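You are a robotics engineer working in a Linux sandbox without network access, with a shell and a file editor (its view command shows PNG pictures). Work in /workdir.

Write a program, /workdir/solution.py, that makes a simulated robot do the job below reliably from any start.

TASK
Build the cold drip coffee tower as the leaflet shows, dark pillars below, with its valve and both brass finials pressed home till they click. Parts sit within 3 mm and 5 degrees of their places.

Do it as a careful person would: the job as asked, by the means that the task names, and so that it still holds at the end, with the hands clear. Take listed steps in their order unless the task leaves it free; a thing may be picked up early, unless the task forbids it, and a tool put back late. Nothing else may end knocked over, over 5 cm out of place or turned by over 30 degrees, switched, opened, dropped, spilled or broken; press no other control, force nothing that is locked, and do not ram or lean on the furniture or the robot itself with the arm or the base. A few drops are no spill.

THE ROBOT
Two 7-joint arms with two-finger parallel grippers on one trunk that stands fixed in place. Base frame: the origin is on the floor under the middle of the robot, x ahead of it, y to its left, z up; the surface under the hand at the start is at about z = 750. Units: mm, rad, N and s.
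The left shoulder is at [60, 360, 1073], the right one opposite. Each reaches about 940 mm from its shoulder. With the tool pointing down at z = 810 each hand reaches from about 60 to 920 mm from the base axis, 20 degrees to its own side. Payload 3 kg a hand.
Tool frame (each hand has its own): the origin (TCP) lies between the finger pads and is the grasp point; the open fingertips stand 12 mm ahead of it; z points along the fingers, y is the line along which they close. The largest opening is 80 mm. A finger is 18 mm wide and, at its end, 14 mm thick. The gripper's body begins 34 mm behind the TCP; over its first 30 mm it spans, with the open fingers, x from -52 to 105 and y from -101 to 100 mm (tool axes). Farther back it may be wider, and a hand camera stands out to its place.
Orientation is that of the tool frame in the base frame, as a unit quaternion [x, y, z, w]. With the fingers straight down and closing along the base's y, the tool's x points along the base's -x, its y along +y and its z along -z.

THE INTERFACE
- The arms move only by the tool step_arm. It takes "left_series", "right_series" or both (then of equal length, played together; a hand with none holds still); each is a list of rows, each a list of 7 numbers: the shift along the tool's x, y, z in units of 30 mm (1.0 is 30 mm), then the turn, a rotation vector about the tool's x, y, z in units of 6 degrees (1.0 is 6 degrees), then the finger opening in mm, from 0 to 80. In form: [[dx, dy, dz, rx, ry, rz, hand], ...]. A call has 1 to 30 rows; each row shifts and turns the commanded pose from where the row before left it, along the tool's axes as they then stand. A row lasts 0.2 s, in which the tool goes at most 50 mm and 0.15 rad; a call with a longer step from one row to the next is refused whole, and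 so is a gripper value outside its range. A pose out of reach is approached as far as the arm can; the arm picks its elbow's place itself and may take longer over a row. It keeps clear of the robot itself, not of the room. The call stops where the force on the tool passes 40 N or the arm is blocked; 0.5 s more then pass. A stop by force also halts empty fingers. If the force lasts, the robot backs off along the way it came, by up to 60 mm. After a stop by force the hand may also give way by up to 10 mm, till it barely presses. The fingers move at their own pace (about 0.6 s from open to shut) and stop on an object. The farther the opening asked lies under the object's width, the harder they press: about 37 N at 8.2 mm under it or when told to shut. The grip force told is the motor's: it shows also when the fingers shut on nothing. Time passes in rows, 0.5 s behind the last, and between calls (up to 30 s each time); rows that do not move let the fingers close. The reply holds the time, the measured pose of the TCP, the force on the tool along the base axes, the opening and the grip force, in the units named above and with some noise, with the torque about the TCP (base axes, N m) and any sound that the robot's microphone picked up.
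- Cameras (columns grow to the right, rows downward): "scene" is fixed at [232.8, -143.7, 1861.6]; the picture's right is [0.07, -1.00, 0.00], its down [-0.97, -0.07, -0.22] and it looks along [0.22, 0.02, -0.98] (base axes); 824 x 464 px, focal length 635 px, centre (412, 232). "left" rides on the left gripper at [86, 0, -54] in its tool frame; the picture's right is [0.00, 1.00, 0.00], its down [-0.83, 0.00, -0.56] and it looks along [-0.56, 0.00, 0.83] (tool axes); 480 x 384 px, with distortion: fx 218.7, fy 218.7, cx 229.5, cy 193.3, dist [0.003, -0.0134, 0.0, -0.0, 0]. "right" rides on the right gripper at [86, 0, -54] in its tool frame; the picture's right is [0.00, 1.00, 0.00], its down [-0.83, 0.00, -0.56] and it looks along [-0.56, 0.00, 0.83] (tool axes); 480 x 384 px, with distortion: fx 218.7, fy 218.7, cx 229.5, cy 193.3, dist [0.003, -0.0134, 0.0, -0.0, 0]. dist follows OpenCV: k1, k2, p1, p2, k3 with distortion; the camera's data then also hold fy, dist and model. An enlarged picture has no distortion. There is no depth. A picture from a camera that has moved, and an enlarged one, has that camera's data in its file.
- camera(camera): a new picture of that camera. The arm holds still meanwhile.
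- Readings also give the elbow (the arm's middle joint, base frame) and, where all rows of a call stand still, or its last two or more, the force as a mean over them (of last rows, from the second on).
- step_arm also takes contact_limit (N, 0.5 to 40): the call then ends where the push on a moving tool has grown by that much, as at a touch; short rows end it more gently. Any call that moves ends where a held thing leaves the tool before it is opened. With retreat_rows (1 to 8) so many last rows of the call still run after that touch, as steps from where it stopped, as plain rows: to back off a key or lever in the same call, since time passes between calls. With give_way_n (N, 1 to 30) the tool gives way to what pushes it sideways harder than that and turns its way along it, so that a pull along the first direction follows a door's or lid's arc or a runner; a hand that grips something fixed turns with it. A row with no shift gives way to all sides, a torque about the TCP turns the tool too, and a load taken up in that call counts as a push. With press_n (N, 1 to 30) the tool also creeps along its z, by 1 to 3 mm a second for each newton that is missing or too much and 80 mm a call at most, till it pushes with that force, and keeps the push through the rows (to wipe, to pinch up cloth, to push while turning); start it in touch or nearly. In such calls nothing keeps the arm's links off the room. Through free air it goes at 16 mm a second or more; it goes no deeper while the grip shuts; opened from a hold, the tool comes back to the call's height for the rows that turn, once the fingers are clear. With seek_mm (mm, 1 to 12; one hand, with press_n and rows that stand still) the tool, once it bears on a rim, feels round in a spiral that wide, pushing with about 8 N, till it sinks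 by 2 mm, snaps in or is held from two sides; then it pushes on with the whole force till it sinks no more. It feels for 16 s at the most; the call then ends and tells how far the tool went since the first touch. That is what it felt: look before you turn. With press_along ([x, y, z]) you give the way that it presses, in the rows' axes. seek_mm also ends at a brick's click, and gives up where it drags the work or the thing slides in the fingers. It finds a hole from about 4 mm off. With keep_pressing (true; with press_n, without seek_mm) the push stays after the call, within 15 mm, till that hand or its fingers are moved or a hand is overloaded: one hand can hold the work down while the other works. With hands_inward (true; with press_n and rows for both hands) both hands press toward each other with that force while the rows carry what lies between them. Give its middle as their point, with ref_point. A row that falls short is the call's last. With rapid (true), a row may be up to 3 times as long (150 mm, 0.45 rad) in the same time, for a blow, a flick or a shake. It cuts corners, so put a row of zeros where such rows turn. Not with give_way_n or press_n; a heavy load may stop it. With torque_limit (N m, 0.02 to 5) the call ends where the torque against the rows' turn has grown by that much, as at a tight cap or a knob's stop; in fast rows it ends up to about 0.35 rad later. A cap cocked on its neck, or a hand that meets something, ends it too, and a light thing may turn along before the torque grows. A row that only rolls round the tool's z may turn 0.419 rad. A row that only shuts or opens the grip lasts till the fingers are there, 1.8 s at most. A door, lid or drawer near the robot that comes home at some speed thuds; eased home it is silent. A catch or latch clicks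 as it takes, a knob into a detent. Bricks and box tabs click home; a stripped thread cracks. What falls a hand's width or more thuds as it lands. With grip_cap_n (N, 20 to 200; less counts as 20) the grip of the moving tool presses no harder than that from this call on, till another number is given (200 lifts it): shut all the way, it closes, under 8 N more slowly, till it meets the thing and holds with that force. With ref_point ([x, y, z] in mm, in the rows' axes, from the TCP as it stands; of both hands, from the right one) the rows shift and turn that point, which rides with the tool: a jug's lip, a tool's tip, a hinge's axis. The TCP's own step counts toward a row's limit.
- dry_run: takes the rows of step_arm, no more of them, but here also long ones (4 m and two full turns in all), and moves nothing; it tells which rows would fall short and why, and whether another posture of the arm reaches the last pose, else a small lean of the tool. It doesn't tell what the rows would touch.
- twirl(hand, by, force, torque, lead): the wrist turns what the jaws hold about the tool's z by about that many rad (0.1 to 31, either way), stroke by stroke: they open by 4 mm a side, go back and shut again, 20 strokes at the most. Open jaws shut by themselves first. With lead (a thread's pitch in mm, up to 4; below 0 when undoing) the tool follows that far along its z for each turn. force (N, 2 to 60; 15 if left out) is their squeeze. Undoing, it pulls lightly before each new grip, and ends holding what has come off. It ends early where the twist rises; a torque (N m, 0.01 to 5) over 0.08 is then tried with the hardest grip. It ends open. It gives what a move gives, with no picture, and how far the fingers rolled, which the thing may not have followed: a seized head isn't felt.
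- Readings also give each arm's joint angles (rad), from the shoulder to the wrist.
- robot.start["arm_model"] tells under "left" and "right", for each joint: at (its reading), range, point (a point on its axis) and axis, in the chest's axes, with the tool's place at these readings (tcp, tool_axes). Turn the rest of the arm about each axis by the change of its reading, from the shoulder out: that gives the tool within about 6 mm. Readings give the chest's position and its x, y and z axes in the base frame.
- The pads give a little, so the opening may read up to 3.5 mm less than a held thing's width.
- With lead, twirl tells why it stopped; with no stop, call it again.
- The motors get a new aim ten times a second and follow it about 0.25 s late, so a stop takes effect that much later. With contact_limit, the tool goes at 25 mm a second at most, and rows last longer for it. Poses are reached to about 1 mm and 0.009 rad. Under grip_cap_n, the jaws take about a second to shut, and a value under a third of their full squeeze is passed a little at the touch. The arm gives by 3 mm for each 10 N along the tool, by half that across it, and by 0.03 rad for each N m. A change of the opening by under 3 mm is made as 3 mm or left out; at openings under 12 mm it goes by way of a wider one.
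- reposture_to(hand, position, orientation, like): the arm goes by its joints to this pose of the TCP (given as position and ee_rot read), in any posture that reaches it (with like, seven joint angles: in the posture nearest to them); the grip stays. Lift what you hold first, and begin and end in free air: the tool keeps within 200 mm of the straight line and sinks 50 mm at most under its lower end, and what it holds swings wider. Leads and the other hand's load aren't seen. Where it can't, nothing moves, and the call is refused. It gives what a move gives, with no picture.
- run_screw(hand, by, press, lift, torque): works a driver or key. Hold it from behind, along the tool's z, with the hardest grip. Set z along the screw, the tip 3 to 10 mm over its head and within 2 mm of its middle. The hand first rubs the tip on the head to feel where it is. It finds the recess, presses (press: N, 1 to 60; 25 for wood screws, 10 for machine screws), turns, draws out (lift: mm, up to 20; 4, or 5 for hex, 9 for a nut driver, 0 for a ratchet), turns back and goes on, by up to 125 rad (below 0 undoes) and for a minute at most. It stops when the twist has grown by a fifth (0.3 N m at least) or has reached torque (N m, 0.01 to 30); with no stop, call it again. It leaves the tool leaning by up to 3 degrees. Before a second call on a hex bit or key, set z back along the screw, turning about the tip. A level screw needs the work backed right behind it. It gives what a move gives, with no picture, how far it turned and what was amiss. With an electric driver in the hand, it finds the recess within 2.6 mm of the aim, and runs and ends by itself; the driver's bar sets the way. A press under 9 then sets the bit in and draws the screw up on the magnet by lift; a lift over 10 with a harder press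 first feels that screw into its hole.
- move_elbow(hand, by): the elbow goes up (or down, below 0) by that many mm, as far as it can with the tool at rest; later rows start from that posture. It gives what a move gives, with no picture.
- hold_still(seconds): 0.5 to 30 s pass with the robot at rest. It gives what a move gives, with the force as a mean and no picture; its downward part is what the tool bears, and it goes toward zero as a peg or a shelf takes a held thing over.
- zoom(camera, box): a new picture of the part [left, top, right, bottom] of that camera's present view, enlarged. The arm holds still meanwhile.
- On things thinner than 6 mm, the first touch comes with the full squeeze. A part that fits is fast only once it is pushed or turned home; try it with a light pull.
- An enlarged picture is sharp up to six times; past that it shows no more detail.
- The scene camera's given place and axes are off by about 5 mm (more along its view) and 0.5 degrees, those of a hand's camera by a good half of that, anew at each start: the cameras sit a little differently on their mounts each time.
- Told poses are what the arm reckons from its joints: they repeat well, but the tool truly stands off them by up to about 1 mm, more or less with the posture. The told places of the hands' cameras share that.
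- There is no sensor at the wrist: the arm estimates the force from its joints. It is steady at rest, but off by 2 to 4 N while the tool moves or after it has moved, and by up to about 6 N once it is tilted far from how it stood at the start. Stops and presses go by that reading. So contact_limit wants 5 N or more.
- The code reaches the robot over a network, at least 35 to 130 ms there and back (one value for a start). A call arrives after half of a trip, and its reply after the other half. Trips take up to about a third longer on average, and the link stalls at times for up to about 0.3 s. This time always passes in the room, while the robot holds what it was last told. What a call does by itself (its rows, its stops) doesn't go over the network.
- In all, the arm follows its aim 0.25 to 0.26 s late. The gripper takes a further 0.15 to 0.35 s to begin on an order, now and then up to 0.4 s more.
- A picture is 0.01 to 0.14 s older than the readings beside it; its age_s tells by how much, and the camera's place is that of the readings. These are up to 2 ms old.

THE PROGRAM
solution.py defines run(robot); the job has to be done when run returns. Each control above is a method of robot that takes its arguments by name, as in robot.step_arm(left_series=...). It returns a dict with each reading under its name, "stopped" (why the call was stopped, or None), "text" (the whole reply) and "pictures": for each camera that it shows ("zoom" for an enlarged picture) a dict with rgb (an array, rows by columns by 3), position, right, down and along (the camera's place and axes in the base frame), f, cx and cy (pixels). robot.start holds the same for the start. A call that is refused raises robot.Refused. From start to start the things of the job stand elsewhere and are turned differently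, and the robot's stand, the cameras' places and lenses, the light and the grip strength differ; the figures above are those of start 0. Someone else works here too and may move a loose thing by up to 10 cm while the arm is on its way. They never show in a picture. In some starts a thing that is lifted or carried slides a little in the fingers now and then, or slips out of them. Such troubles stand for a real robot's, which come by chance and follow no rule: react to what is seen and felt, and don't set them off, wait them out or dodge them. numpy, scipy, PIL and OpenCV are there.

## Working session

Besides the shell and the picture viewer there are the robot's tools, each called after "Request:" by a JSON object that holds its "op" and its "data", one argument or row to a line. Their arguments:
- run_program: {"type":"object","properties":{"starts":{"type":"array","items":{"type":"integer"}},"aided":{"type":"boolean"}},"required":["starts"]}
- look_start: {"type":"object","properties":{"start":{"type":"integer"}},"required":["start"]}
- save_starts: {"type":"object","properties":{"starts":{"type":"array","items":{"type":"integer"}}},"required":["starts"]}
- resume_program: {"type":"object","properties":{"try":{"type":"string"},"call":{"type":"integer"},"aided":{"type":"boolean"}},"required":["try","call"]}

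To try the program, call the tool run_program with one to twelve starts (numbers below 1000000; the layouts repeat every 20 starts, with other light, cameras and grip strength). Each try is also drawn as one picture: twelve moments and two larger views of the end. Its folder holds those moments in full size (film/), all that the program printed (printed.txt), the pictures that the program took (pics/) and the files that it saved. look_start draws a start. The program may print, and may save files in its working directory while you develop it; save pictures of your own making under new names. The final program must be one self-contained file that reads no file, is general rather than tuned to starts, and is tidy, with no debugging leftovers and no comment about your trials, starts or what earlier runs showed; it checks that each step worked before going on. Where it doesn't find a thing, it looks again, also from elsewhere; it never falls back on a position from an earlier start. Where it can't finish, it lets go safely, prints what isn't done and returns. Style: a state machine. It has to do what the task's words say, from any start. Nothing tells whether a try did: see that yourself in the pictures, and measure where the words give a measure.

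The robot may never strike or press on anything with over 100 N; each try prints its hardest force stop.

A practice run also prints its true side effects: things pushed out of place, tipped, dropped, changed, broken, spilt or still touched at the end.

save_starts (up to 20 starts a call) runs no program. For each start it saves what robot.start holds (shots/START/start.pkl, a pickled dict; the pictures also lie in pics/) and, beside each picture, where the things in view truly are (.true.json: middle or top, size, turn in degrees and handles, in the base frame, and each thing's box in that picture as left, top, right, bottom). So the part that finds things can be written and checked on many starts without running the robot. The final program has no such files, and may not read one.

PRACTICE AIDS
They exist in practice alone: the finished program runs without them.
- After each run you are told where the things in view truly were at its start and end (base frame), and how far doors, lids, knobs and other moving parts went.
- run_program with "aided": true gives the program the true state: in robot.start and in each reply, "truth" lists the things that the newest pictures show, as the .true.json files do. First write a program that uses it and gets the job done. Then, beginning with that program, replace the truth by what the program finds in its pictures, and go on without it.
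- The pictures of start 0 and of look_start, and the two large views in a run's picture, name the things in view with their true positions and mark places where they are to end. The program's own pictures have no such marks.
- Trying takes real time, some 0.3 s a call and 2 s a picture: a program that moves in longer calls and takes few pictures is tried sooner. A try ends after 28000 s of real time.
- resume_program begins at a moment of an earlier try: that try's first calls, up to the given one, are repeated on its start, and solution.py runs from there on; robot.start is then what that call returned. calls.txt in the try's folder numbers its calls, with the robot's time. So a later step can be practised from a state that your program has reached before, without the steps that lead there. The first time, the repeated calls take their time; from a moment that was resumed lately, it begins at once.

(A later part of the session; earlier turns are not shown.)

```bash
cd /workdir && cat p_vis.py p_arm.py
```

```text
# --------------------------------------------------------------------------
# Seeing: the outlines of the kit's shapes are matched to the edges in pictures
# --------------------------------------------------------------------------

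class View:
    """A picture with the frame of the camera that took it."""

    def __init__(self, picture, mount):
        left, _, right = np.linalg.svd(np.stack([picture[k] for k in ("right", "down", "along")], 1))
        self.told = frame(picture["position"], left @ right)
        self.remount(mount)
        self.f = picture["f"]
        self.centre = np.array([picture["cx"], picture["cy"]]) - 0.5
        self.rgb = cv2.GaussianBlur(picture["rgb"].astype(np.float32), (0, 0), 0.8)
        self.size = np.array(self.rgb.shape[1::-1])
        red, green, blue = np.moveaxis(self.rgb, 2, 0)
        self.tones = np.dstack([red + green + blue + 45, 3.5 * (green - blue), 3.5 * (red - green)])

    def remount(self, mount):
        self.pose = self.told @ mount
        self.eye = self.pose[:3, 3]

    def local(self, points):
        return (points - self.eye) @ self.pose[:3, :3]

    def project(self, points):
        local = self.local(points)
        return local[..., :2] / np.maximum(local[..., 2:], 1) * self.f + self.centre

    def shows(self, pixels, margin=3):
        return np.all((pixels >= margin) & (pixels <= self.size - 1 - margin), -1)

    def grain(self, point):
        """The width of a pixel at this point."""
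        return max(self.local(point)[2], 20) / self.f

    def colour(self, points):
        """The typical colour at these points, as logarithms: brightness, red over green, green over blue."""
        pixels = self.project(points)
        columns, rows = pixels[self.shows(pixels)].round().astype(int).T
        if len(rows) < 5:
            return np.full(3, np.nan)
        red, green, blue = np.log(np.median(self.rgb[rows, columns], 0) + 8)
        return np.array([green, red - green, green - blue])

    def across(self, points, tangents):
        """Where edges lie in the picture, and the directions square to them."""
        pixels = self.project(points)
        return pixels, unit(self.project(points + 0.1 * tangents) - pixels)[:, ::-1] * [1, -1]

    def find_edges(self, points, tangents, reach):
        """For each model edge: how far off (mm) the picture's edge is, its strength, and the way it lies."""
        pixels, normals = self.across(points, tangents)
        local = self.local(points)
        ways = np.column_stack([normals, -np.sum(normals * local[:, :2], 1) / local[:, 2]]) @ self.pose[:3, :3].T
        grain = local[:, 2] / self.f
        span = int(np.clip(reach / np.median(grain), 2, 40)) + 3
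        steps = np.arange(-span, span + 1)
        lines = pixels[:, None] + steps[:, None] * normals[:, None]
        along = 1.5 * normals[:, None, ::-1] * [1, -1]
        tones = sum(cv2.remap(self.tones, (lines + k * along).astype(np.float32), None, cv2.INTER_LINEAR,
                              borderMode=cv2.BORDER_REPLICATE) for k in (-1, 0, 1)) / 3
        slope = np.linalg.norm(tones[:, 2:] - tones[:, :-2], axis=2)
        before, here, after = slope[:, :-2], slope[:, 1:-1], slope[:, 2:]
        contrast = here / tones[:, 2:-2, 0]
        near = np.exp(-0.5 * (steps[2:-2] / (0.7 * (span - 2))) ** 2)
        merit = np.where((here >= before) & (here > after), np.sqrt(contrast) * near, 0)
        best = np.arange(len(points)), merit.argmax(1)
        bend = np.minimum(before[best] - 2 * here[best] + after[best], -1e-9)
        offset = steps[2:-2][best[1]] + np.clip(0.5 * (before[best] - after[best]) / bend, -0.5, 0.5)
        strength = np.where(merit[best] > 0, contrast[best], 0)
        return offset * grain, np.clip((strength - 0.02) / 0.06, 0, 1), ways


def stitch(tiles):
    """One picture from three by three enlarged ones."""
    f = tiles[4]["f"]
    size = np.array(tiles[4]["rgb"].shape[1::-1])
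    centre = np.array([tiles[4]["cx"], tiles[4]["cy"]]) + size
    canvas = np.zeros((3 * size[1], 3 * size[0], 3), np.uint8)
    for tile in tiles:
        scale = f / tile["f"]
        shift = centre - 0.5 - scale * (np.array([tile["cx"], tile["cy"]]) - 0.5)
        warp = np.column_stack([scale * np.eye(2), shift])
        covered = cv2.warpAffine(np.ones(size[::-1], np.uint8), warp, canvas.shape[1::-1], flags=cv2.INTER_NEAREST)
        warped = cv2.warpAffine(tile["rgb"], warp, canvas.shape[1::-1], borderMode=cv2.BORDER_REPLICATE)
        canvas[covered > 0] = warped[covered > 0]
    return {**tiles[4], "rgb": canvas, "cx": centre[0], "cy": centre[1]}


def edge_matches(view, shape, pose, reach, others=()):
    """Points of the outline, the ways square to it, the offsets to the picture's edges, weights, and the fit."""
    grain = view.grain(pose[:3, 3])
    points, tangents, _, weights, _ = shape.outline(pose, view.eye, max(0.8, 5 * grain), others)
    shown = view.shows(view.project(points), 5)
    if shown.sum() < 12:
        return np.zeros((0, 3)), np.zeros((0, 3)), np.zeros(0), np.zeros(0), 0.0
    points, tangents, weights = points[shown], tangents[shown], weights[shown]
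    offsets, strength, ways = view.find_edges(points, tangents, reach)
    close = strength / (1 + (offsets / (0.25 + grain)) ** 4)
    trust = weights * strength / (1 + (offsets / (0.35 * reach + 0.5 * grain)) ** 2)
    return points, ways, offsets, trust, float(np.average(close, weights=weights))


def settle(views, shape, pose, slack, others=(), reaches=(2.5, 1.5, 1.0, 0.6, 0.6), prior=None, axes=np.eye(3)):
    """Moves a shape till its outline lies on the pictures' edges; returns its pose and how well it fits (0..1).

    slack tells how far it may be from the prior pose: three shifts (mm) and three turns (rad) along the axes."""
    prior = pose if prior is None else prior
    both = np.kron(np.eye(2), axes)
    stiffness = both @ np.diag(1 / np.maximum(slack, 1e-4) ** 2) @ both.T
    fit = 0.0
    for reach in reaches:
        strayed = np.r_[pose[:3, 3] - prior[:3, 3], turn_of(pose @ inverse(prior))]
        matrix, pull, fits = stiffness.copy(), -stiffness @ strayed, []
        for view in views:
            points, ways, offsets, trust, fit = edge_matches(view, shape, pose, reach, others)
            rows = np.hstack([ways, np.cross(points - pose[:3, 3], ways)])
            matrix += 4 * rows.T @ (rows * trust[:, None])
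            pull += 4 * rows.T @ (trust * offsets)
            fits.append(fit)
        step, fit = np.linalg.solve(matrix, pull), float(np.mean(fits))
        pose = frame(pose[:3, 3] + step[:3], frame(turn=step[3:])[:3, :3] @ pose[:3, :3])
    return pose, fit


def edge_maps(view, blur):
    """How clearly an edge of each of eight directions passes by each pixel."""
    tones = cv2.GaussianBlur(view.tones, (0, 0), 0.7)
    dx, dy = (cv2.Sobel(tones, cv2.CV_32F, k, 1 - k) / (4 * tones[..., :1]) for k in (1, 0))
    xx, xy, yy = np.sum(dx * dx, 2), np.sum(dx * dy, 2), np.sum(dy * dy, 2)
    power = np.sqrt(xx + yy)
    angle = 0.5 * np.arctan2(2 * xy, xx - yy)
    clear = np.clip((power - 0.02) / 0.08, 0, 1) * (power / (cv2.dilate(power, np.ones((3, 3))) + 1e-6)) ** 4
    size = 2 * int(round(blur)) + 1
    spread = cv2.getStructuringElement(cv2.MORPH_ELLIPSE, (size, size))
    maps = []
    for k in range(8):
        aligned = clear * np.cos(angle - k * np.pi / 8) ** 8
        maps.append(cv2.GaussianBlur(cv2.dilate(aligned.astype(np.float32), spread), (0, 0), 0.3 + 0.5 * blur))
    maps = np.array(maps)
    return maps - 0.7 * cv2.GaussianBlur(maps.mean(0), (0, 0), 3 + 2 * blur)


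def sweep(view, maps, shape, pose, shifts, others=(), most=160):
    """How well the shape's outline meets edges when it is moved by each of the shifts."""
    step = max(2.0, 4 * view.grain(pose[:3, 3]))
    points, tangents, _, weights, _ = shape.outline(pose, view.eye, step, others)
    if len(points) < 8:
        return np.zeros(len(shifts))
    keep = np.linspace(0, len(points) - 1, min(most, len(points))).astype(int)
    points, weights = points[keep], weights[keep]
    normals = view.across(points, tangents[keep])[1]
    bins = np.round(np.arctan2(normals[:, 1], normals[:, 0]) * 8 / np.pi).astype(int) % 8
    pixels = view.project(points + shifts[:, None])
    shown = view.shows(pixels)
    columns, rows = np.moveaxis(np.clip(pixels + 0.5, 0, view.size - 1).astype(int), 2, 0)
    return (maps[bins, rows, columns] * shown) @ weights / np.maximum(shown @ weights, 0.7 * weights.sum())


def grid(reach, step, axes=np.eye(3)[:2]):
    """Shifts within a square, along two axes."""
    ticks = np.arange(-np.floor(reach / step), np.floor(reach / step) + 1) * step
    return np.stack(np.meshgrid(ticks, ticks), -1).reshape(-1, 2) @ axes


def locate(view, shape, poses, shifts, step, others=()):
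    """The pose, among these poses moved by these shifts, whose outline meets the most edges."""
    maps = edge_maps(view, 0.6 * step / view.grain(poses[0][:3, 3]))
    scores = np.array([sweep(view, maps, shape, pose, shifts, others) for pose in poses])
    which, shift = np.unravel_index(scores.argmax(), scores.shape)
    return shifted(poses[which], shifts[shift])


def match(view, shape, poses, reach, slack, others=()):
    """Finds a shape that is within reach of one of the poses, at that height; returns its pose and its fit."""
    step = max(0.7, reach / 25, view.grain(poses[0][:3, 3]))
    return settle([view], shape, locate(view, shape, poses, grid(reach, step), step, others), slack, others)


def match_deep(view, shape, poses, slack, others=()):
    """As match, for a shape that may also be nearer to the camera or farther from it."""
    nearer = unit(view.eye - poses[0][:3, 3])
    return max((match(view, shape, [shifted(pose, nearer * depth) for pose in poses], 16, slack, others)
                for depth in range(-16, 17, 4)), key=itemgetter(1))


def exposure(view, shape, pose, others):
    """The share of a shape's outline that is in the picture and not behind other things."""
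    whole, bare = (shape.outline(pose, view.eye, 2, things)[0] for things in ((), others))
    return view.shows(view.project(bare)).sum() / max(len(whole), 1)


def match_tilted(view, shape, pose, slack, others=()):
    """As match_deep, for a shape that may also be tilted; it has to be well in view and rest near its old level."""
    def swayed(start, by):
        return [start, *shape.turned(start, circle(by, 0, max(9, by / 3))[0] / shape.length)]

    def plausible(found):
        level, was = lowest(found, shape.bulk), lowest(pose, shape.bulk)
        return max(was - 11, TABLE - 2.5) < level < was + 11 and exposure(view, shape, found, others) > 0.6

    def best_of(*matches):
        return max([(pose, 0.0)] + [(found, fit) for found, fit in matches if plausible(found)], key=itemgetter(1))

    best = best_of(match_deep(view, shape, swayed(pose, 8), slack, others),
                   *(match(view, shape, swayed(pose, by), 16, slack, others) for by in range(8, 81, 8)))
    return best_of(best, match_deep(view, shape, swayed(best[0], 5), slack, others))


def calibrate(views, shape, seen, level):
    """Finds how the camera truly sits on its mount, from where its views show a shape that stands on the table.

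    Returns the shape's true pose, the mount, and how well the worst view fits them."""
    pose, mount = frame((*seen[0][:2, 3], level), UP * yaw_of(seen[0])), np.eye(4)
    stiffness = 1 / np.array([50, 50, 0.5, 0.003, 0.003, 1, 4, 4, 6, 0.01, 0.01, 0.01]) ** 2
    for reach in (1.0, 1.5, 1.0, 0.6, 0.6):
        strayed = np.r_[0, 0, pose[2, 3] - level, np.cross(UP, pose[:3, 2])[:2], 0, mount[:3, 3], turn_of(mount)]
        matrix, pull, fits = np.diag(stiffness), -stiffness * strayed, []
        for view, start in zip(views, seen):
            points, ways, offsets, trust, fit = edge_matches(view, shape, start, reach)
            offsets = offsets + np.sum(ways * (points - carry(pose @ inverse(start), points)), 1)
            own = ways @ view.pose[:3, :3]
            rows = np.hstack([ways, np.cross(points - pose[:3, 3], ways), -own, -np.cross(view.local(points), own)])
            matrix += rows.T @ (rows * trust[:, None])
            pull += rows.T @ (trust * offsets)
            fits.append(fit)
        step = np.linalg.solve(matrix, pull)
        pose = frame(pose[:3, 3] + step[:3], frame(turn=step[3:6])[:3, :3] @ pose[:3, :3])
        mount = mount @ frame(step[6:9], step[9:])
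        for view in views:
            view.remount(mount)
        seen = [settle([view], shape, pose, [1, 1, 1, 0.002, 0.002, 0.002])[0] for view in views]
    return pose, mount, min(fits)


def likeness(view, shape, pose):
    """How well the colour at this pose, set against the table round it, suits the shape (0..1)."""
    bulk, middle = carry(pose, shape.bulk), carry(pose, shape.middle)
    on_tower = bulk[:, 2].min() > TABLE + 13
    ground = circle(120 if on_tower else np.linalg.norm((bulk - middle)[:, :2], axis=1).max() + 10, TABLE, 3, middle)[0]
    colour = view.colour(shape.face(pose, view.eye)) - view.colour(ground)
    off = (colour - np.clip(colour, *COLOURS[shape.solids[0].stuff])) / [0.3, 0.15, 0.2]
    return float(np.nan_to_num(1 / (1 + off @ off)))


def scan(view, shape, stances, cells, cell, maps):
    """The likeliest poses of a shape that rests in one of the stances in one of the square cells, with their merits."""
    shifts, peaks = grid(cell / 2, cell / 32), []
    for place in cells:
        poses = [shifted(stance, place) for stance in stances]
        scores = np.array([sweep(view, maps, shape, pose, shifts, most=100) for pose in poses])
        for _ in range(2):
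            which, shift = np.unravel_index(scores.argmax(), scores.shape)
            peaks.append((scores[which, shift], shifted(poses[which], shifts[shift])))
            scores[:, np.linalg.norm(shifts - shifts[shift], axis=1) < 25] = 0
    tried, slack = [], [9, 9, 4, 0, 0, 0.1]
    for _, pose in sorted(peaks, key=lambda peak: -peak[0]):
        if len(tried) < 10 and all(np.linalg.norm(pose[:3, 3] - place) > 12 for place in tried):
            tried.append(pose[:3, 3])
            found, fit = settle([view], shape, pose, slack, reaches=(4, 2.5, 1.5, 1.0, 1.0))
            for beside in [shifted(found, by) for by in circle(3, 0, 9)[0][::2] if 0.4 < fit < 0.85]:
                again = settle([view], shape, beside, slack, reaches=(2, 1.5, 1.0, 1.0))
                found, fit = max((found, fit), again, key=itemgetter(1))
            sight = carry(found, shape.middle) - view.eye
            found = shifted(found, sight * (pose - found)[2, 3] / sight[2])
            yield fit * likeness(view, shape, found), found


# --------------------------------------------------------------------------
# The arms
# --------------------------------------------------------------------------

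WRIST_BACK, WRIST_SIDE = 207.0, 88.0
NEAREST_WRIST, FARTHEST_WRIST = 234.0, 715.0
FARTHEST_ACROSS, OTHER_ARM_LEVEL = 310.0, 960.0
MOST_WINDING = 1.7
FINGERTIP, PALM = 12.0, -34.0
GIVE = 0.55  # mm that the commanded pose runs ahead for each newton of a press

# The gripper's body, box, camera and wrist, as blocks in the tool frame, and their outermost corners.
BODY = np.array([((-21, -102, -150), (21, 102, PALM)), ((-52, -18, -85), (-20, 18, -38)),
                 ((20, -14, -100), (105, 14, -35)), ((-46, -46, -250), (46, 46, -100))])
FOREARM = np.array([((-55, -130, -200), (200, 130, 55))])  # in the wrist's frame
BODY_CORNERS = np.array([(0, -102, PALM), (0, 102, PALM), (-52, 0, -38), (105, 0, -35), (-46, 0, -150)])

# A finger from its tip to its root: half its width, from and to how far outside the pad, and from and to what z.
FINGER_SECTIONS = (9, 0, 14, -5, FINGERTIP), (10, 9, 21, -12, -5), (11, 9, 27, PALM, -12)
FINGER_CORNERS = np.array([(-9, 0, FINGERTIP), (9, 0, FINGERTIP)])


class Halted(Exception):
    """A move through free air was stopped."""


def attitude(yaw, lean=0.0):
    """The tool's axes with the fingers down, turned about the vertical and with the wrist leaning that way."""
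    return Rotation.from_euler("ZY", [yaw, np.pi + lean]).as_matrix()


def heading(tool):
    return np.arctan2(-tool[0, 1], tool[1, 1])


def finger_blocks(opening):
    blocks = []
    for side in (-1, 1):
        for half, inner, outer, back, front in FINGER_SECTIONS:
            low, high = sorted(side * (opening / 2 + np.array([inner, outer])))
            blocks.append(((-half, low, back), (half, high, front)))
    return np.array(blocks, float)


def raised(tool, level, load=0.0):
    """The pose, raised till the gripper and a load that hangs so far under the grasp point are over the level."""
    bottom = min(lowest(tool, BODY_CORNERS), lowest(tool, FINGER_CORNERS), tool[2, 3] - load)
    return shifted(tool, UP * max(0, level - bottom))


def clearance(tool, blocks, points):
    """How near blocks of the gripper come to the points on their way straight down to this pose; negative within."""
    points = points[np.linalg.norm(points[:, :2] - tool[:2, 3], axis=1) < 240]
    swept = np.concatenate([points - UP * rise for rise in range(0, 240, 20)])
    local = carry(inverse(tool), swept[swept[:, 2] > tool[2, 3] - 80])
    gaps = np.concatenate([np.maximum(low - local, local - high) for low, high in blocks])
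    return (np.linalg.norm(np.maximum(gaps, 0), axis=1) + np.minimum(gaps.max(1), 0)).min(initial=100)


class Hand:
    """One arm, with its gripper and its camera."""

    def __init__(self, robot, side):
        self.robot, self.side = robot, side
        self.sign = 1 if side == "left" else -1
        self.shoulder = np.add(robot.start["chest position"], robot.start["arm_model"][side]["point"][0])
        self.clicked = False
        self.note(robot.start)
        self.plain_joints = self.joints
        self.aim, self.opening = self.pose, 80.0
        self.lens = robot.start["pictures"][side]
        self.size = np.array(self.lens["rgb"].shape[1::-1])
        self.mount = np.eye(4)
        self.camera = inverse(self.pose) @ View(self.lens, self.mount).told

    def note(self, reply):
        self.pose = frame(reply[self.side + "_position"], Rotation.from_quat(reply[self.side + "_ee_rot"]).as_matrix())
        self.force = np.array(reply[self.side + "_force"])
        self.width, self.joints = reply[self.side + "_width"], reply[self.side + "_joint angles"]
        sounds = " ".join(line for line in reply["text"].splitlines() if line.startswith("heard"))
        self.clicked = self.clicked or "snap" in sounds or "click" in sounds

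    def bearing(self, tool):
        way = tool[:3, 3] - self.shoulder
        return np.arctan2(way[1], way[0])

    def twist(self, tool):
        """How far the last joint is turned from the middle of its range."""
        return wrapped(heading(tool) - self.bearing(tool) + self.sign * np.pi / 4)

    def wrist(self, tool):
        """The frame of the wrist joint: z as the tool's, and x toward the shoulder."""
        axis = tool[:3, 2]
        flange = tool[:3, 3] - WRIST_BACK * axis
        sideways = unit(np.cross(axis, self.shoulder - flange))
        toward = np.cross(sideways, axis)
        return frame(flange + WRIST_SIDE * toward, np.column_stack([toward, sideways, axis]))

    def reaches(self, tool):
        """Whether the arm gets to this pose in its plain posture, and clear of the other arm at its rest."""
        flange, wrist = carry(tool, -WRIST_BACK * UP), self.wrist(tool)[:3, 3]
        across = max(-self.sign * tool[1, 3], -self.sign * flange[1]) + np.clip(tool[2, 3] - OTHER_ARM_LEVEL, 0, 100)
        return (NEAREST_WRIST < np.linalg.norm(wrist - self.shoulder) < FARTHEST_WRIST
                and abs(self.twist(tool)) < 2.5 and across < FARTHEST_ACROSS)

    def between(self, start, end, pace):
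        """Poses on the straight line to the end; the wrist turns the way that stays within its range."""
        spin = self.twist(end) - self.twist(start) + self.bearing(end) - self.bearing(start)
        rest = turn_of(frame(turn=-UP * spin) @ end @ inverse(start))
        way = end[:3, 3] - start[:3, 3]
        count = int(np.ceil(max(np.linalg.norm(way) / pace, (abs(spin) + np.linalg.norm(rest)) / 0.12, 1)))
        for share in np.arange(1, count + 1) / count:
            turn = frame(turn=UP * spin * share) @ frame(turn=rest * share) @ start
            yield frame(start[:3, 3] + way * share, turn[:3, :3])

    def serves(self, tool, above):
        """Whether the arm reaches all the way between a pose and one above it."""
        return all(self.reaches(pose) for pose in np.linspace(tool, above, 5))

    def spares(self, tool, opening, points):
        """Whether gripper and forearm come straight down to this pose without meeting any of the points."""
        return (clearance(tool, [*BODY, *finger_blocks(opening)], points) > -1
                and clearance(self.wrist(tool), FOREARM, points) > 0)

    def row(self, step=np.eye(4)):
        return [*map(float, np.r_[step[:3, 3] / 30, np.degrees(turn_of(step)) / 6, self.opening])]

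    def send(self, rows, **options):
        reply = self.robot.step_arm(**{self.side + "_series": rows}, **options)
        self.note(reply)
        return reply["stopped"]

    def go(self, *targets, pace=40.0, **options):
        """Moves through the targets by so many mm a row; returns why it was stopped, or None."""
        path = [self.aim]
        for target in targets:
            if len(path) == 1 or not np.allclose(path[-1], target):
                path += self.between(path[-1], target, pace)
        for first in range(0, len(path) - 1, 30):
            leg = path[first:first + 31]
            stopped = self.send([self.row(inverse(a) @ b) for a, b in zip(leg, leg[1:])], **options)
            strayed = inverse(leg[-1]) @ self.pose
            if stopped or np.linalg.norm(strayed[:3, 3]) > 9 or np.linalg.norm(turn_of(strayed)) > 0.06:
                log('   STRAYED', strayed[:3, 3], turn_of(strayed), self.force, self.pose[:3, 3]) if not stopped else 0  #DEV
                self.aim = self.pose
                return stopped or "the arm fell short"
        self.aim = path[-1] @ frame(0.3 * strayed[:3, 3], 0.3 * turn_of(strayed)) if pace > 20 else path[-1]
        return None

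    def move(self, *targets, **options):
        """A move that should meet nothing."""
        stopped = self.go(*targets, **options)
        if stopped:
            raise Halted(stopped)

    def travel(self, target, level, load=0.0):
        """Rises over a level, crosses, and comes down to the target."""
        corners = [raised(pose, level, load) for pose in (self.aim, target)]
        way = inverse(self.aim) @ target
        direct = np.linalg.norm((target - self.aim)[:2, 3]) < 10 and np.linalg.norm(turn_of(way)) < 0.2
        self.move(*([] if direct else corners), target, pace=35)

    def descend(self, target, level, load=0.0):
        """As travel, but comes down slowly and stops at a touch."""
        self.travel(raised(target, level, load), level, load)
        self.move(target, pace=10, contact_limit=12)

    def unwind(self, level):
        """Brings an arm whose shoulder has wound up back to its plain posture, high over the table."""
        if max(abs(self.joints[0]), abs(self.joints[2])) > MOST_WINDING:
            log('UNWIND', self.joints)  #DEV
            place = [540.0, self.sign * 340.0, 1200.0]
            self.travel(frame(place, attitude(0)), level)
            self.note(self.robot.reposture_to(hand=self.side, position=place, orientation=[0.0, 1.0, 0.0, 0.0],
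                                              like=self.plain_joints))
            self.aim = self.pose
            log('UNWOUND', self.joints, self.pose[:3, 3])  #DEV

    def settle_aim(self):
        """Takes the measured place as the commanded one; right whenever the tool is free of load."""
        self.aim = frame(self.pose[:3, 3], self.aim[:3, :3])

    def grip(self, opening):
        self.opening = float(np.clip(opening, 0, 80))
        self.send([self.row()])

    def press(self, force):
        """Presses straight down, and takes the load off again."""
        down = -UP @ self.pose[:3, :3]
        if not self.send([self.row()] * 10, press_n=force, press_along=[float(v) for v in down]):
            self.send([self.row(frame(-down * GIVE * max(self.force[2], 0) / 3))] * 3)
        self.aim = self.pose

    def fingers(self):
        """The fingers as a shape with its pose, for what they hide."""
        return Shape(*(Board("finger", *block) for block in finger_blocks(self.width))), self.pose

    def zoom(self, corner, size):
        box = [int(round(edge)) for edge in (*corner, *(corner + size))]
        return self.robot.zoom(camera=self.side, box=box)["pictures"]["zoom"]

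    def view_of(self, picture):
        view = View(picture, self.mount)
        self.pose = view.told @ inverse(self.camera)
        return view

    def look(self, points, margin):
        """An enlarged picture of the points, with so many mm round them."""
        local = carry(inverse(self.pose @ self.camera @ self.mount), points)
        depth = np.maximum(local[:, 2:], 30)
        pixels = local[:, :2] / depth * self.lens["f"] + [self.lens["cx"], self.lens["cy"]]
        border = margin * self.lens["f"] / depth
        low, high = np.clip((pixels - border).min(0), 0, self.size), np.clip((pixels + border).max(0), 0, self.size)
        size = self.size * max(1 / 6, *((high - low) / self.size))
        return self.view_of(self.zoom(np.clip((low + high - size) / 2, 0, self.size - size), size))

    def panorama(self):
        """The whole view, three times enlarged, put together from nine pictures."""
        tiles = [self.zoom(self.size * [column, row] / 3, self.size / 3) for row in range(3) for column in range(3)]
        return self.view_of(stitch(tiles))
```

```bash
cd /workdir && sed -n 1,400p p_job.py
```

```text
# --------------------------------------------------------------------------
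# The job
# --------------------------------------------------------------------------

WORK_MARGIN, WORK_DEPTH = 60.0, 130.0  # the work area: so far before the nearest part, and so far behind the foot
HOVER = 70.0  # how far over its grasp a hand waits and looks
WORKPLACES = np.array([(500.0, 270.0, TABLE), (500.0, -270.0, TABLE)])
STATIONS = (170, 0, 1090), (170, 35, 1090), (170, -35, 1090), (80, 0, 1110)  # mm back, degrees round, height
CALIBRATION_VIEWS = (0, 0, 270), (-60, 0, 190), (-60, 20, 190), (0, 20, 190), (50, 0, 190), (0, -15, 210)
SPARE_PLACES = (-150, 0, 0), (-180, 30, 0), (-180, -30, 0)  # between the trays, before the foot
SIDE_PLACES = (-140, 75, 0), (-140, -75, 0), (-200, 75, 0), (-200, -75, 0)
HEADINGS = np.radians([0, -30, 30, -60, 60, -90, 90, -120, 120])
TURNING_HOLDS = {dark: (5, 32, 59, 86), pale: (5, 26, 46, 67), finial: (13.5,), valve: (12, 28, 44, 77)}

# How far a pose may be from the expected one: three shifts (mm) and three turns (rad).
STANDING = np.array([9, 9, 0.7, 0.003, 0.003, 0.1])
LEVEL = np.array([9, 9, 9, 0.02, 0.02, 0.1])
ANYHOW = np.array([9, 9, 5, 0.08, 0.08, 0.1])
GUIDED = np.array([2, 2, 0.1, 0.003, 0.003, 0.001])
HELD = np.array([0.5, 0.3, 0.7, 0.01, 0.03, 0.01])
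SLID = np.array([3, 0.3, 5, 0.1, 0.2, 0.03])
SEATED = np.array([1.5, 1.5, 2, 0.03, 0.03, 0.02])
FAINT, GOOD_FIT, LIKELY, SURE = 0.42, 0.55, 0.6, 0.7
FAIR_COST = 15  # of two like parts the farther goes first, unless its plan costs more
CRAMPED = 30  # the cost of a plan that grazes something
MOST_SETBACKS, MOST_SEARCHES, MOST_CARRIES = 20, 7, 2


class State(Enum):
    SURVEY = auto()
    CALIBRATE = auto()
    PLAN = auto()
    INSPECT = auto()
    MAKE_ROOM = auto()
    APPROACH = auto()
    GRASP = auto()
    DRAW_OUT = auto()
    CARRY = auto()
    SIGHT = auto()
    INSERT = auto()
    PRESS = auto()
    RELEASE = auto()
    TAMP = auto()
    CHECK = auto()
    RECOVER = auto()
    SET_DOWN = auto()
    GIVE_UP = auto()
    FINISH = auto()
    DONE = auto()


# Where the job goes on when a move of a state is stopped, unless that is RECOVER.
AFTER_HALT = {State.RELEASE: State.RELEASE, State.TAMP: State.CHECK, State.CHECK: State.CHECK}


class Plan(NamedTuple):
    """How a part is moved: the tool's pose that takes it, its pose in the tool frame, and the tool's last pose.

    rest is the part's last pose if that is on the table, and None if it is in its seat."""
    cost: float
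    hand: Hand
    opening: float
    tool: np.ndarray
    grip: np.ndarray
    end: np.ndarray
    rest: np.ndarray = None


def crowding(gap):
    """The cost of passing so near to something."""
    return 0.6 * max(0, 12 - gap) + (CRAMPED + 3 * (3 - gap) if gap < 3 else 0)


def hazard(tool, points):
    """The cost of the gripper's body being near to the points or to the table."""
    return crowding(min(clearance(tool, BODY, points), lowest(tool, BODY_CORNERS) - TABLE - 2))


def alike(one, other):
    way = inverse(one) @ other
    return np.linalg.norm(way[:3, 3]) < 12 and np.linalg.norm(turn_of(way)) < 0.14


def cheapest(plans):
    return min(filter(None, plans), key=lambda plan: plan.cost, default=None)


class Job:
    """The state machine. Each state is the method of that name, and returns the next state."""

    def __init__(self, robot):
        self.robot = robot
        self.hands = Hand(robot, "left"), Hand(robot, "right")
        self.hand = self.hands[0]
        self.loose, self.built, self.silent = [], [], []
        self.part = self.chosen = self.grip = self.seat = self.home = self.gap = None
        self.lead, self.front = np.array([600.0, 0.0, TABLE]), 0.0
        self.calibrated = False
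        self.setbacks, self.carries = 0, 0
        self.failed, self.missed, self.bumps = [], [], []

    def run(self):
        state = State.SURVEY
        while state is not State.DONE:
            try:
                state = getattr(self, state.name.lower())()
            except (Halted, self.robot.Refused) as trouble:
                ending = {State.GIVE_UP: State.FINISH, State.FINISH: State.DONE}.get(state)
                state = ending or self.setback(f"a move was stopped ({trouble})", AFTER_HALT.get(state, State.RECOVER))

    def setback(self, what, then):
        print(f"Step {len(self.built) + 1}: {what}.")
        log('SETBACK', what)  #DEV
        self.setbacks += 1
        return then if self.setbacks <= MOST_SETBACKS else State.GIVE_UP

    @property
    def step(self):
        return STEPS[len(self.built)]

    @property
    def board(self):
        """The uppermost board of the tower."""
        return [part for part in self.built if part.kind in BOARDS][-1]

    def others(self, part):
        """The things that may hide this part."""
        near = [(p.shape, p.pose) for p in self.loose + self.built
                if p is not part and np.linalg.norm((p.middle - part.middle)[:2]) < 130]
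        if self.grip is not None and part is not self.part:
            near.append((self.part.shape, self.hand.pose @ self.grip))
        return near + [self.hand.fingers()]

    def level(self):
        """The height over which things pass clear of the parts on the table."""
        return max([TABLE + 120] + [part.bulk[:, 2].max() for part in self.loose + self.built]) + 20

    def nominal(self, step):
        """Where a step's part belongs, reckoned from the uppermost board."""
        return self.board.pose @ frame((step.x, 0, step.z - STEPS[self.built.index(self.board)].z))

    def holding(self):
        return self.grip is not None and self.hand.width > self.hand.opening + 2

    def park(self, hand):
        rest = frame((410, hand.sign * 470, 1150), attitude(0))
        if np.linalg.norm(hand.pose[:3, 3] - rest[:3, 3]) > 20:
            hand.travel(rest, self.level())

    def use(self, hand):
        """Gets the other hand out of this one's way."""
        for other in self.hands:
            if other is not hand:
                self.hand = other
                self.park(other)
        self.hand = hand
        hand.unwind(self.level())

    # Finding the parts

    def stations(self):
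        """Rounds of places to look from, each with its hand, the spot that it looks at and how far round it."""
        spots = [] if self.lead is None else [[(self.lead, 160)]]
        spots.append([(spot, 330) for spot in WORKPLACES])
        for back, yaw, height in STATIONS:
            for together in spots:
                yield [self.station(spot, back, np.radians(yaw), height) + (spot, reach) for spot, reach in together]

    def station(self, spot, back, yaw, height):
        tool = frame((max(250, spot[0] - back * np.cos(yaw)), spot[1] - back * np.sin(yaw), height), attitude(yaw))
        return self.hands[int(tool[1, 3] < 0)], tool

    def stances(self, kind, fallen):
        """Sets of the poses in which a part may rest over the origin."""
        yield [frame(UP * kind.rest, turn) for turn in (yaws(*range(0, 180, 5)) if kind in BOARDS else yaws(0))]
        if fallen and kind.side_hold:
            for lying in map(kind.shape.on_side, (0, -9, 9)):
                yield [frame(UP * kind.rest, turn) @ lying for turn in yaws(*range(0, 360, 6))]

    def grounds(self, kind, fallen, spot, reach, cell):
        """Where a part may rest round a spot: the table, as None, or a board of the tower, each with its cells."""
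        yield None, [place for place in grid(reach, cell) + spot if 210 < place[0] < 850]
        for board in self.built:
            if fallen and board.kind in BOARDS and np.linalg.norm((board.place - spot)[:2]) < reach + 90:
                yield board, grid(80, cell) + (*board.place[:2], board.place[2] + BOARDS[board.kind] - kind.rest)

    def possible(self, part, board, eye):
        """Whether a part can rest so in the work area, on this board or on the table, and be seen from the eye."""
        if not self.built:
            return True
        base = self.built[0]
        return (self.front < part.middle[0] < base.place[0] + WORK_DEPTH
                and (board.spans(part) if board else not base.spans(part))
                and not any(known.hides(part, eye) for known in self.loose + self.built))

    def sightings(self, view, kinds, spot, reach):
        """What may be parts of these kinds round a spot, each with its merit. One that was missed may have fallen."""
        grain = view.grain(spot)
        maps = {cell: edge_maps(view, cell / 50 / grain) for cell in (80, 160)}
        for kind in kinds:
            cell, fallen = 160 if kind in BOARDS else 80, any(part.kind is kind for part in self.missed)
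            grounds = self.grounds(kind, fallen, spot, reach, cell)
            for (board, cells), stances in product(grounds, self.stances(kind, fallen)):
                for merit, pose in scan(view, kind.shape, stances, cells, cell, maps[cell]):
                    part = Part(kind, pose)
                    doubts = sum(np.linalg.norm(part.place - missed.place) < 12 for missed in self.missed[1:])
                    if self.possible(part, board, view.eye):
                        yield merit - 0.1 * doubts, part

    def sort_out(self, sightings, wanted, least):
        """The best sightings that don't stand in one another's place, no more of a kind than are wanted."""
        found, wanted = [], list(wanted)
        for merit, part in sorted(sightings, key=lambda sighting: -sighting[0]):
            if merit > least and part.kind in wanted and not any(map(part.clashes, found + self.loose)):
                found.append(part)
                wanted.remove(part.kind)
                log('  found', part.kind.name, merit, part.place)  #DEV
        return found

    # Planning a move

    def hover_height(self):
        """How far over its seat a part is held while the camera sights the seat."""
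        return self.step.depth + (40 if self.step.kind in (deck, cover) else 30)

    def over_seat(self, seat, grip, aim, height):
        """The tool's pose that holds the part so far over its seat, heading as near to the aim as the part allows."""
        tool = shifted(seat, UP * height) @ inverse(grip)
        spin = wrapped(aim - heading(tool))
        if self.step.kind is deck:
            spin = np.pi * round(spin / np.pi)
        return shifted(seat, UP * height) @ frame(turn=UP * spin) @ inverse(grip)

    def grasps(self, part):
        """The ways to take a part that stands: a cost, and the tool's pose."""
        kind = part.kind
        if kind is deck:
            spots = [((end * kind.aside, 0, kind.hold), side * np.pi / 2) for end in (-1, 1) for side in (-1, 1)]
        else:
            spots = [(UP * kind.hold, yaw - yaw_of(part.pose)) for yaw in np.radians(np.arange(-180, 180, 15))]
        for place, yaw in spots:
            for lean in np.radians([0, 10, 15, 20, 25, 30, 35, 40, 50, -10]):
                dip = max(0, 9 * abs(np.sin(lean)) - FINGERTIP * (1 - np.cos(lean)))
                tool = part.pose @ frame(place + UP * dip, attitude(yaw, lean))
                outward = np.linalg.norm(tool[:3, 3] - self.built[0].place) / 100
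                yield abs(heading(tool)) + 12 * abs(lean) + outward, tool

    def side_grasps(self, part, holds, turns, leans):
        """The ways to take a lying part across, with room under the palm and over what the fingers have met."""
        axis, bulk = part.pose[:3, 2], part.bulk
        for hold, turn, lean in product(holds, np.radians(turns), np.radians(leans)):
            point = part.place + axis * hold
            tool = frame(point, attitude(np.arctan2(axis[1], axis[0]) + turn, lean))
            tool = tool @ frame(UP * min(0, lowest(inverse(tool), bulk) - PALM - 3))
            bumps = [lowest(bump, FINGER_CORNERS) - 1 for bump in self.bumps
                     if np.linalg.norm((bump - tool)[:2, 3]) < 15 and abs(bump[:3, 1] @ tool[:3, 1]) > 0.9]
            tool = shifted(tool, UP * max(0, max([TABLE, bulk[:, 2].min(), *bumps]) + 2 - lowest(tool, FINGER_CORNERS)))
            bite = point[2] - lowest(tool, FINGER_CORNERS)
            if bite > 10 * abs(lean) - 2.5:
                yield abs(lean) + max(0, 7 - bite), tool

    def trespass(self, tool):
        """The cost of the gripper's body reaching back beyond the trays, where other things stand."""
        return max(0, carry(tool, BODY_CORNERS)[:, 0].max() - self.built[0].place[0] - 20) / 10

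    def screened(self, part, tool):
        """Whether a deck would hide the part from the camera of a hand that hovers over this pose."""
        eye = (raised(shifted(tool, UP * HOVER), self.level()) @ self.hand.camera)[:3, 3]
        return any(board.hides(part, eye) for board in self.built if board.kind is deck)

    def choose(self, part, grasps, ends):
        """The best plan for moving a part by one of the grasps to one of the tool poses that ends gives, or None."""
        near = np.concatenate([p.bulk[::2] for p in self.loose + self.built if p is not self.part])
        tower = np.concatenate([p.bulk[::2] for p in self.built])
        level, best = self.level(), None
        for cost, tool in sorted(grasps, key=lambda grasp: grasp[0]):
            if best and cost > best.cost:
                break
            grip = inverse(tool) @ part.pose
            hands = [hand for hand in self.hands if hand.serves(tool, raised(tool, level, part.kind.hold))
                     and hand.spares(tool, part.kind.width + 9, tower)]
            if not hands or self.screened(part, tool):
                continue
            tight, opening = min((extra + crowding(clearance(tool, finger_blocks(opening), near)), opening)
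                                 for extra, opening in ((0, min(80, part.kind.width + 20)), (1.5, part.kind.width + 9)))
            cost += tight + hazard(tool, near) + self.trespass(tool)
            for hand, end in product(hands, ends(grip)):
                total = cost + max(0, np.linalg.norm(tool[:3, 3] - hand.shoulder) - 500) / 100 + 0.3 * abs(heading(end))
                total += sum(4 + 4 * (plan.hand is hand) for plan in self.failed if alike(plan.tool, tool))
                above = raised(shifted(end, UP * self.hover_height()), level, part.kind.hold)
                if (not best or total < best.cost) and hand.serves(end, above):
                    best = cheapest([best, Plan(total + hazard(end, near), hand, opening, tool, grip, end)])
        return best

    def plan_to(self, part, seat):
        """The best plan for bringing a part upright to a seat; one that lies is taken with the wrist leaning."""
        leans = tilt_of(part.pose) - np.array([58, 52, 46, 40, 34, 22, 10])
        leaning = self.side_grasps(part, [part.kind.side_hold], [0], leans[(-12 < leans) & (leans < 57)])
        return self.choose(part, leaning if part.lies else self.grasps(part),
                           lambda grip: [self.over_seat(seat, grip, aim, 0) for aim in HEADINGS])

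    def spare_poses(self, stance):
        """Where the part may rest in this stance on the bare table; one that isn't wanted yet goes to a side."""
        taken = np.concatenate([p.bulk[::5, :2] for p in self.loose + self.built if p is not self.part])
        for place in SPARE_PLACES if self.part.kind is self.step.kind else SIDE_PLACES:
            pose = shifted(stance, np.add((self.built[0].place[0], self.gap, TABLE), place))
            if cdist(carry(pose, self.part.shape.bulk[::5])[:, :2], taken).min() > 26:
                yield pose

    def plan_aside(self, part):
        """The best plan for standing a part on the bare table."""
        plan = cheapest(self.plan_to(part, pose) for pose in self.spare_poses(frame()))
        return plan and plan._replace(rest=plan.end @ plan.grip)

    def plan_righting(self, part):
        """The best plan for a lying part. Those that click go to their seat; the others are first stood up."""
        return self.plan_to(part, self.nominal(self.step)) if self.step.clicks else self.plan_aside(part)

    def plan_turning(self, part):
        """The best plan for laying a lying part down elsewhere and turned, with the cost of righting it there."""
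        holds = TURNING_HOLDS.get(part.kind, [part.kind.side_hold])
        turns = [0, 90, 180, 270] if part.kind is finial else [0, 180]
        grasps = list(self.side_grasps(part, holds, turns, [0, -10, 15, 30, 45]))
        lying, plans = part.shape.on_side(0), []
        for rest in [pose for turn in yaws(*range(0, 360, 30)) for pose in self.spare_poses(frame(turn=turn) @ lying)]:
            then = self.plan_righting(Part(part.kind, rest))
            first = then and self.choose(part, grasps, lambda grip: [rest @ inverse(grip)])
            plans.append(first and first._replace(cost=first.cost + then.cost + 2, rest=rest))
        return cheapest(plans)

    def plan_for(self, part):
        if part.kind is not self.step.kind:
            return self.plan_aside(part)
        if not part.lies:
            return self.plan_to(part, self.nominal(self.step))
        plan = self.plan_righting(part)
        return plan if plan and plan.cost < 5 else cheapest([plan, self.plan_turning(part)])

    def cost_without(self, other):
        """What moving the part would cost with this other one out of the way."""
        self.loose.remove(other)
        plan = self.plan_for(self.part)
        self.loose.append(other)
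        return plan.cost

    # Looking at the work

    def lose(self, part, what):
        """Forgets where a part was, so that it is looked for again."""
        self.lead, self.grip = np.array([*part.middle[:2], TABLE]), None
        self.missed.append(part)
        self.loose = [p for p in self.loose if p is not part]
        self.hand.go(shifted(self.hand.aim, UP * 30), pace=8, contact_limit=10)
        self.hand.opening = 80.0
        return self.setback(what, State.SURVEY if len(self.missed) <= MOST_SEARCHES else State.GIVE_UP)

    def miss(self):
        self.failed.append(self.chosen)
        return self.lose(self.part, f"the {self.part.kind.name} is not where it was")

    def sight_loose(self, part):
        """Sees how a loose part rests; returns the view, or None if the part isn't there."""
        shape, others = part.shape, self.others(part)
        view = self.hand.look(part.bulk, 20)
        turns = yaws(-6, -3, 0, 3, 6, 174, 177, 180, 183, 186) if part.lies else yaws(-3, 0, 3)
        pose, fit = match(view, shape, shape.turned(part.pose, turns), 20, STANDING, others)
        first = fit  #DEV
        if fit < 0.75:
            anyhow, better = match_tilted(view, shape, pose, ANYHOW, others)
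            if better > max(fit + 0.1, SURE):
                pose, fit = anyhow, better
        log('hover' if part is self.part else ' near ' + part.kind.name, fit, carry(pose, shape.middle) - part.middle, first, tilt_of(pose), 'exp', float(exposure(view, shape, pose, others))); show(view, shape, pose, others)  #DEV
        if fit < GOOD_FIT or exposure(view, shape, pose, others) < 0.35:
            return None
        part.seen_at(pose)
        return view

    def sight_held(self):
        """Sees how the part sits in the fingers; tells whether it was seen."""
        hand, part = self.hand, self.part
        part.pose, axes, fingers = hand.pose @ self.grip, hand.pose[:3, :3], [hand.fingers()]
        view = hand.look(part.bulk, 10)
        pose, fit = settle([view], part.shape, part.pose, HELD, fingers, axes=axes)
        if fit < 0.9:
            for turn in np.radians(np.arange(-16, 17, 4)):
                start = hand.pose @ frame(turn=(0, turn, 0)) @ self.grip
                start = locate(view, part.shape, [start], grid(8, 0.7, axes.T[::2]) + 4 * axes[:, 2], 0.7, fingers)
                slid, better = settle([view], part.shape, start, SLID, fingers, axes=axes, prior=part.pose)
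                if better > fit + 0.05:
                    pose, fit = slid, better
        log('held', fit, (pose[:3, 3] - part.place) @ axes, np.degrees(turn_of(pose @ inverse(part.pose))) @ axes, hand.width); show(view, part.shape, pose, fingers)  #DEV
        if fit > GOOD_FIT:
            part.pose, self.grip = pose, inverse(hand.pose) @ pose
        return fit > GOOD_FIT

    def sight_tower(self):
        """Sees where the tower stands now; returns how far it had moved, or None if it isn't seen."""
        board, hand = self.board, self.hand
```

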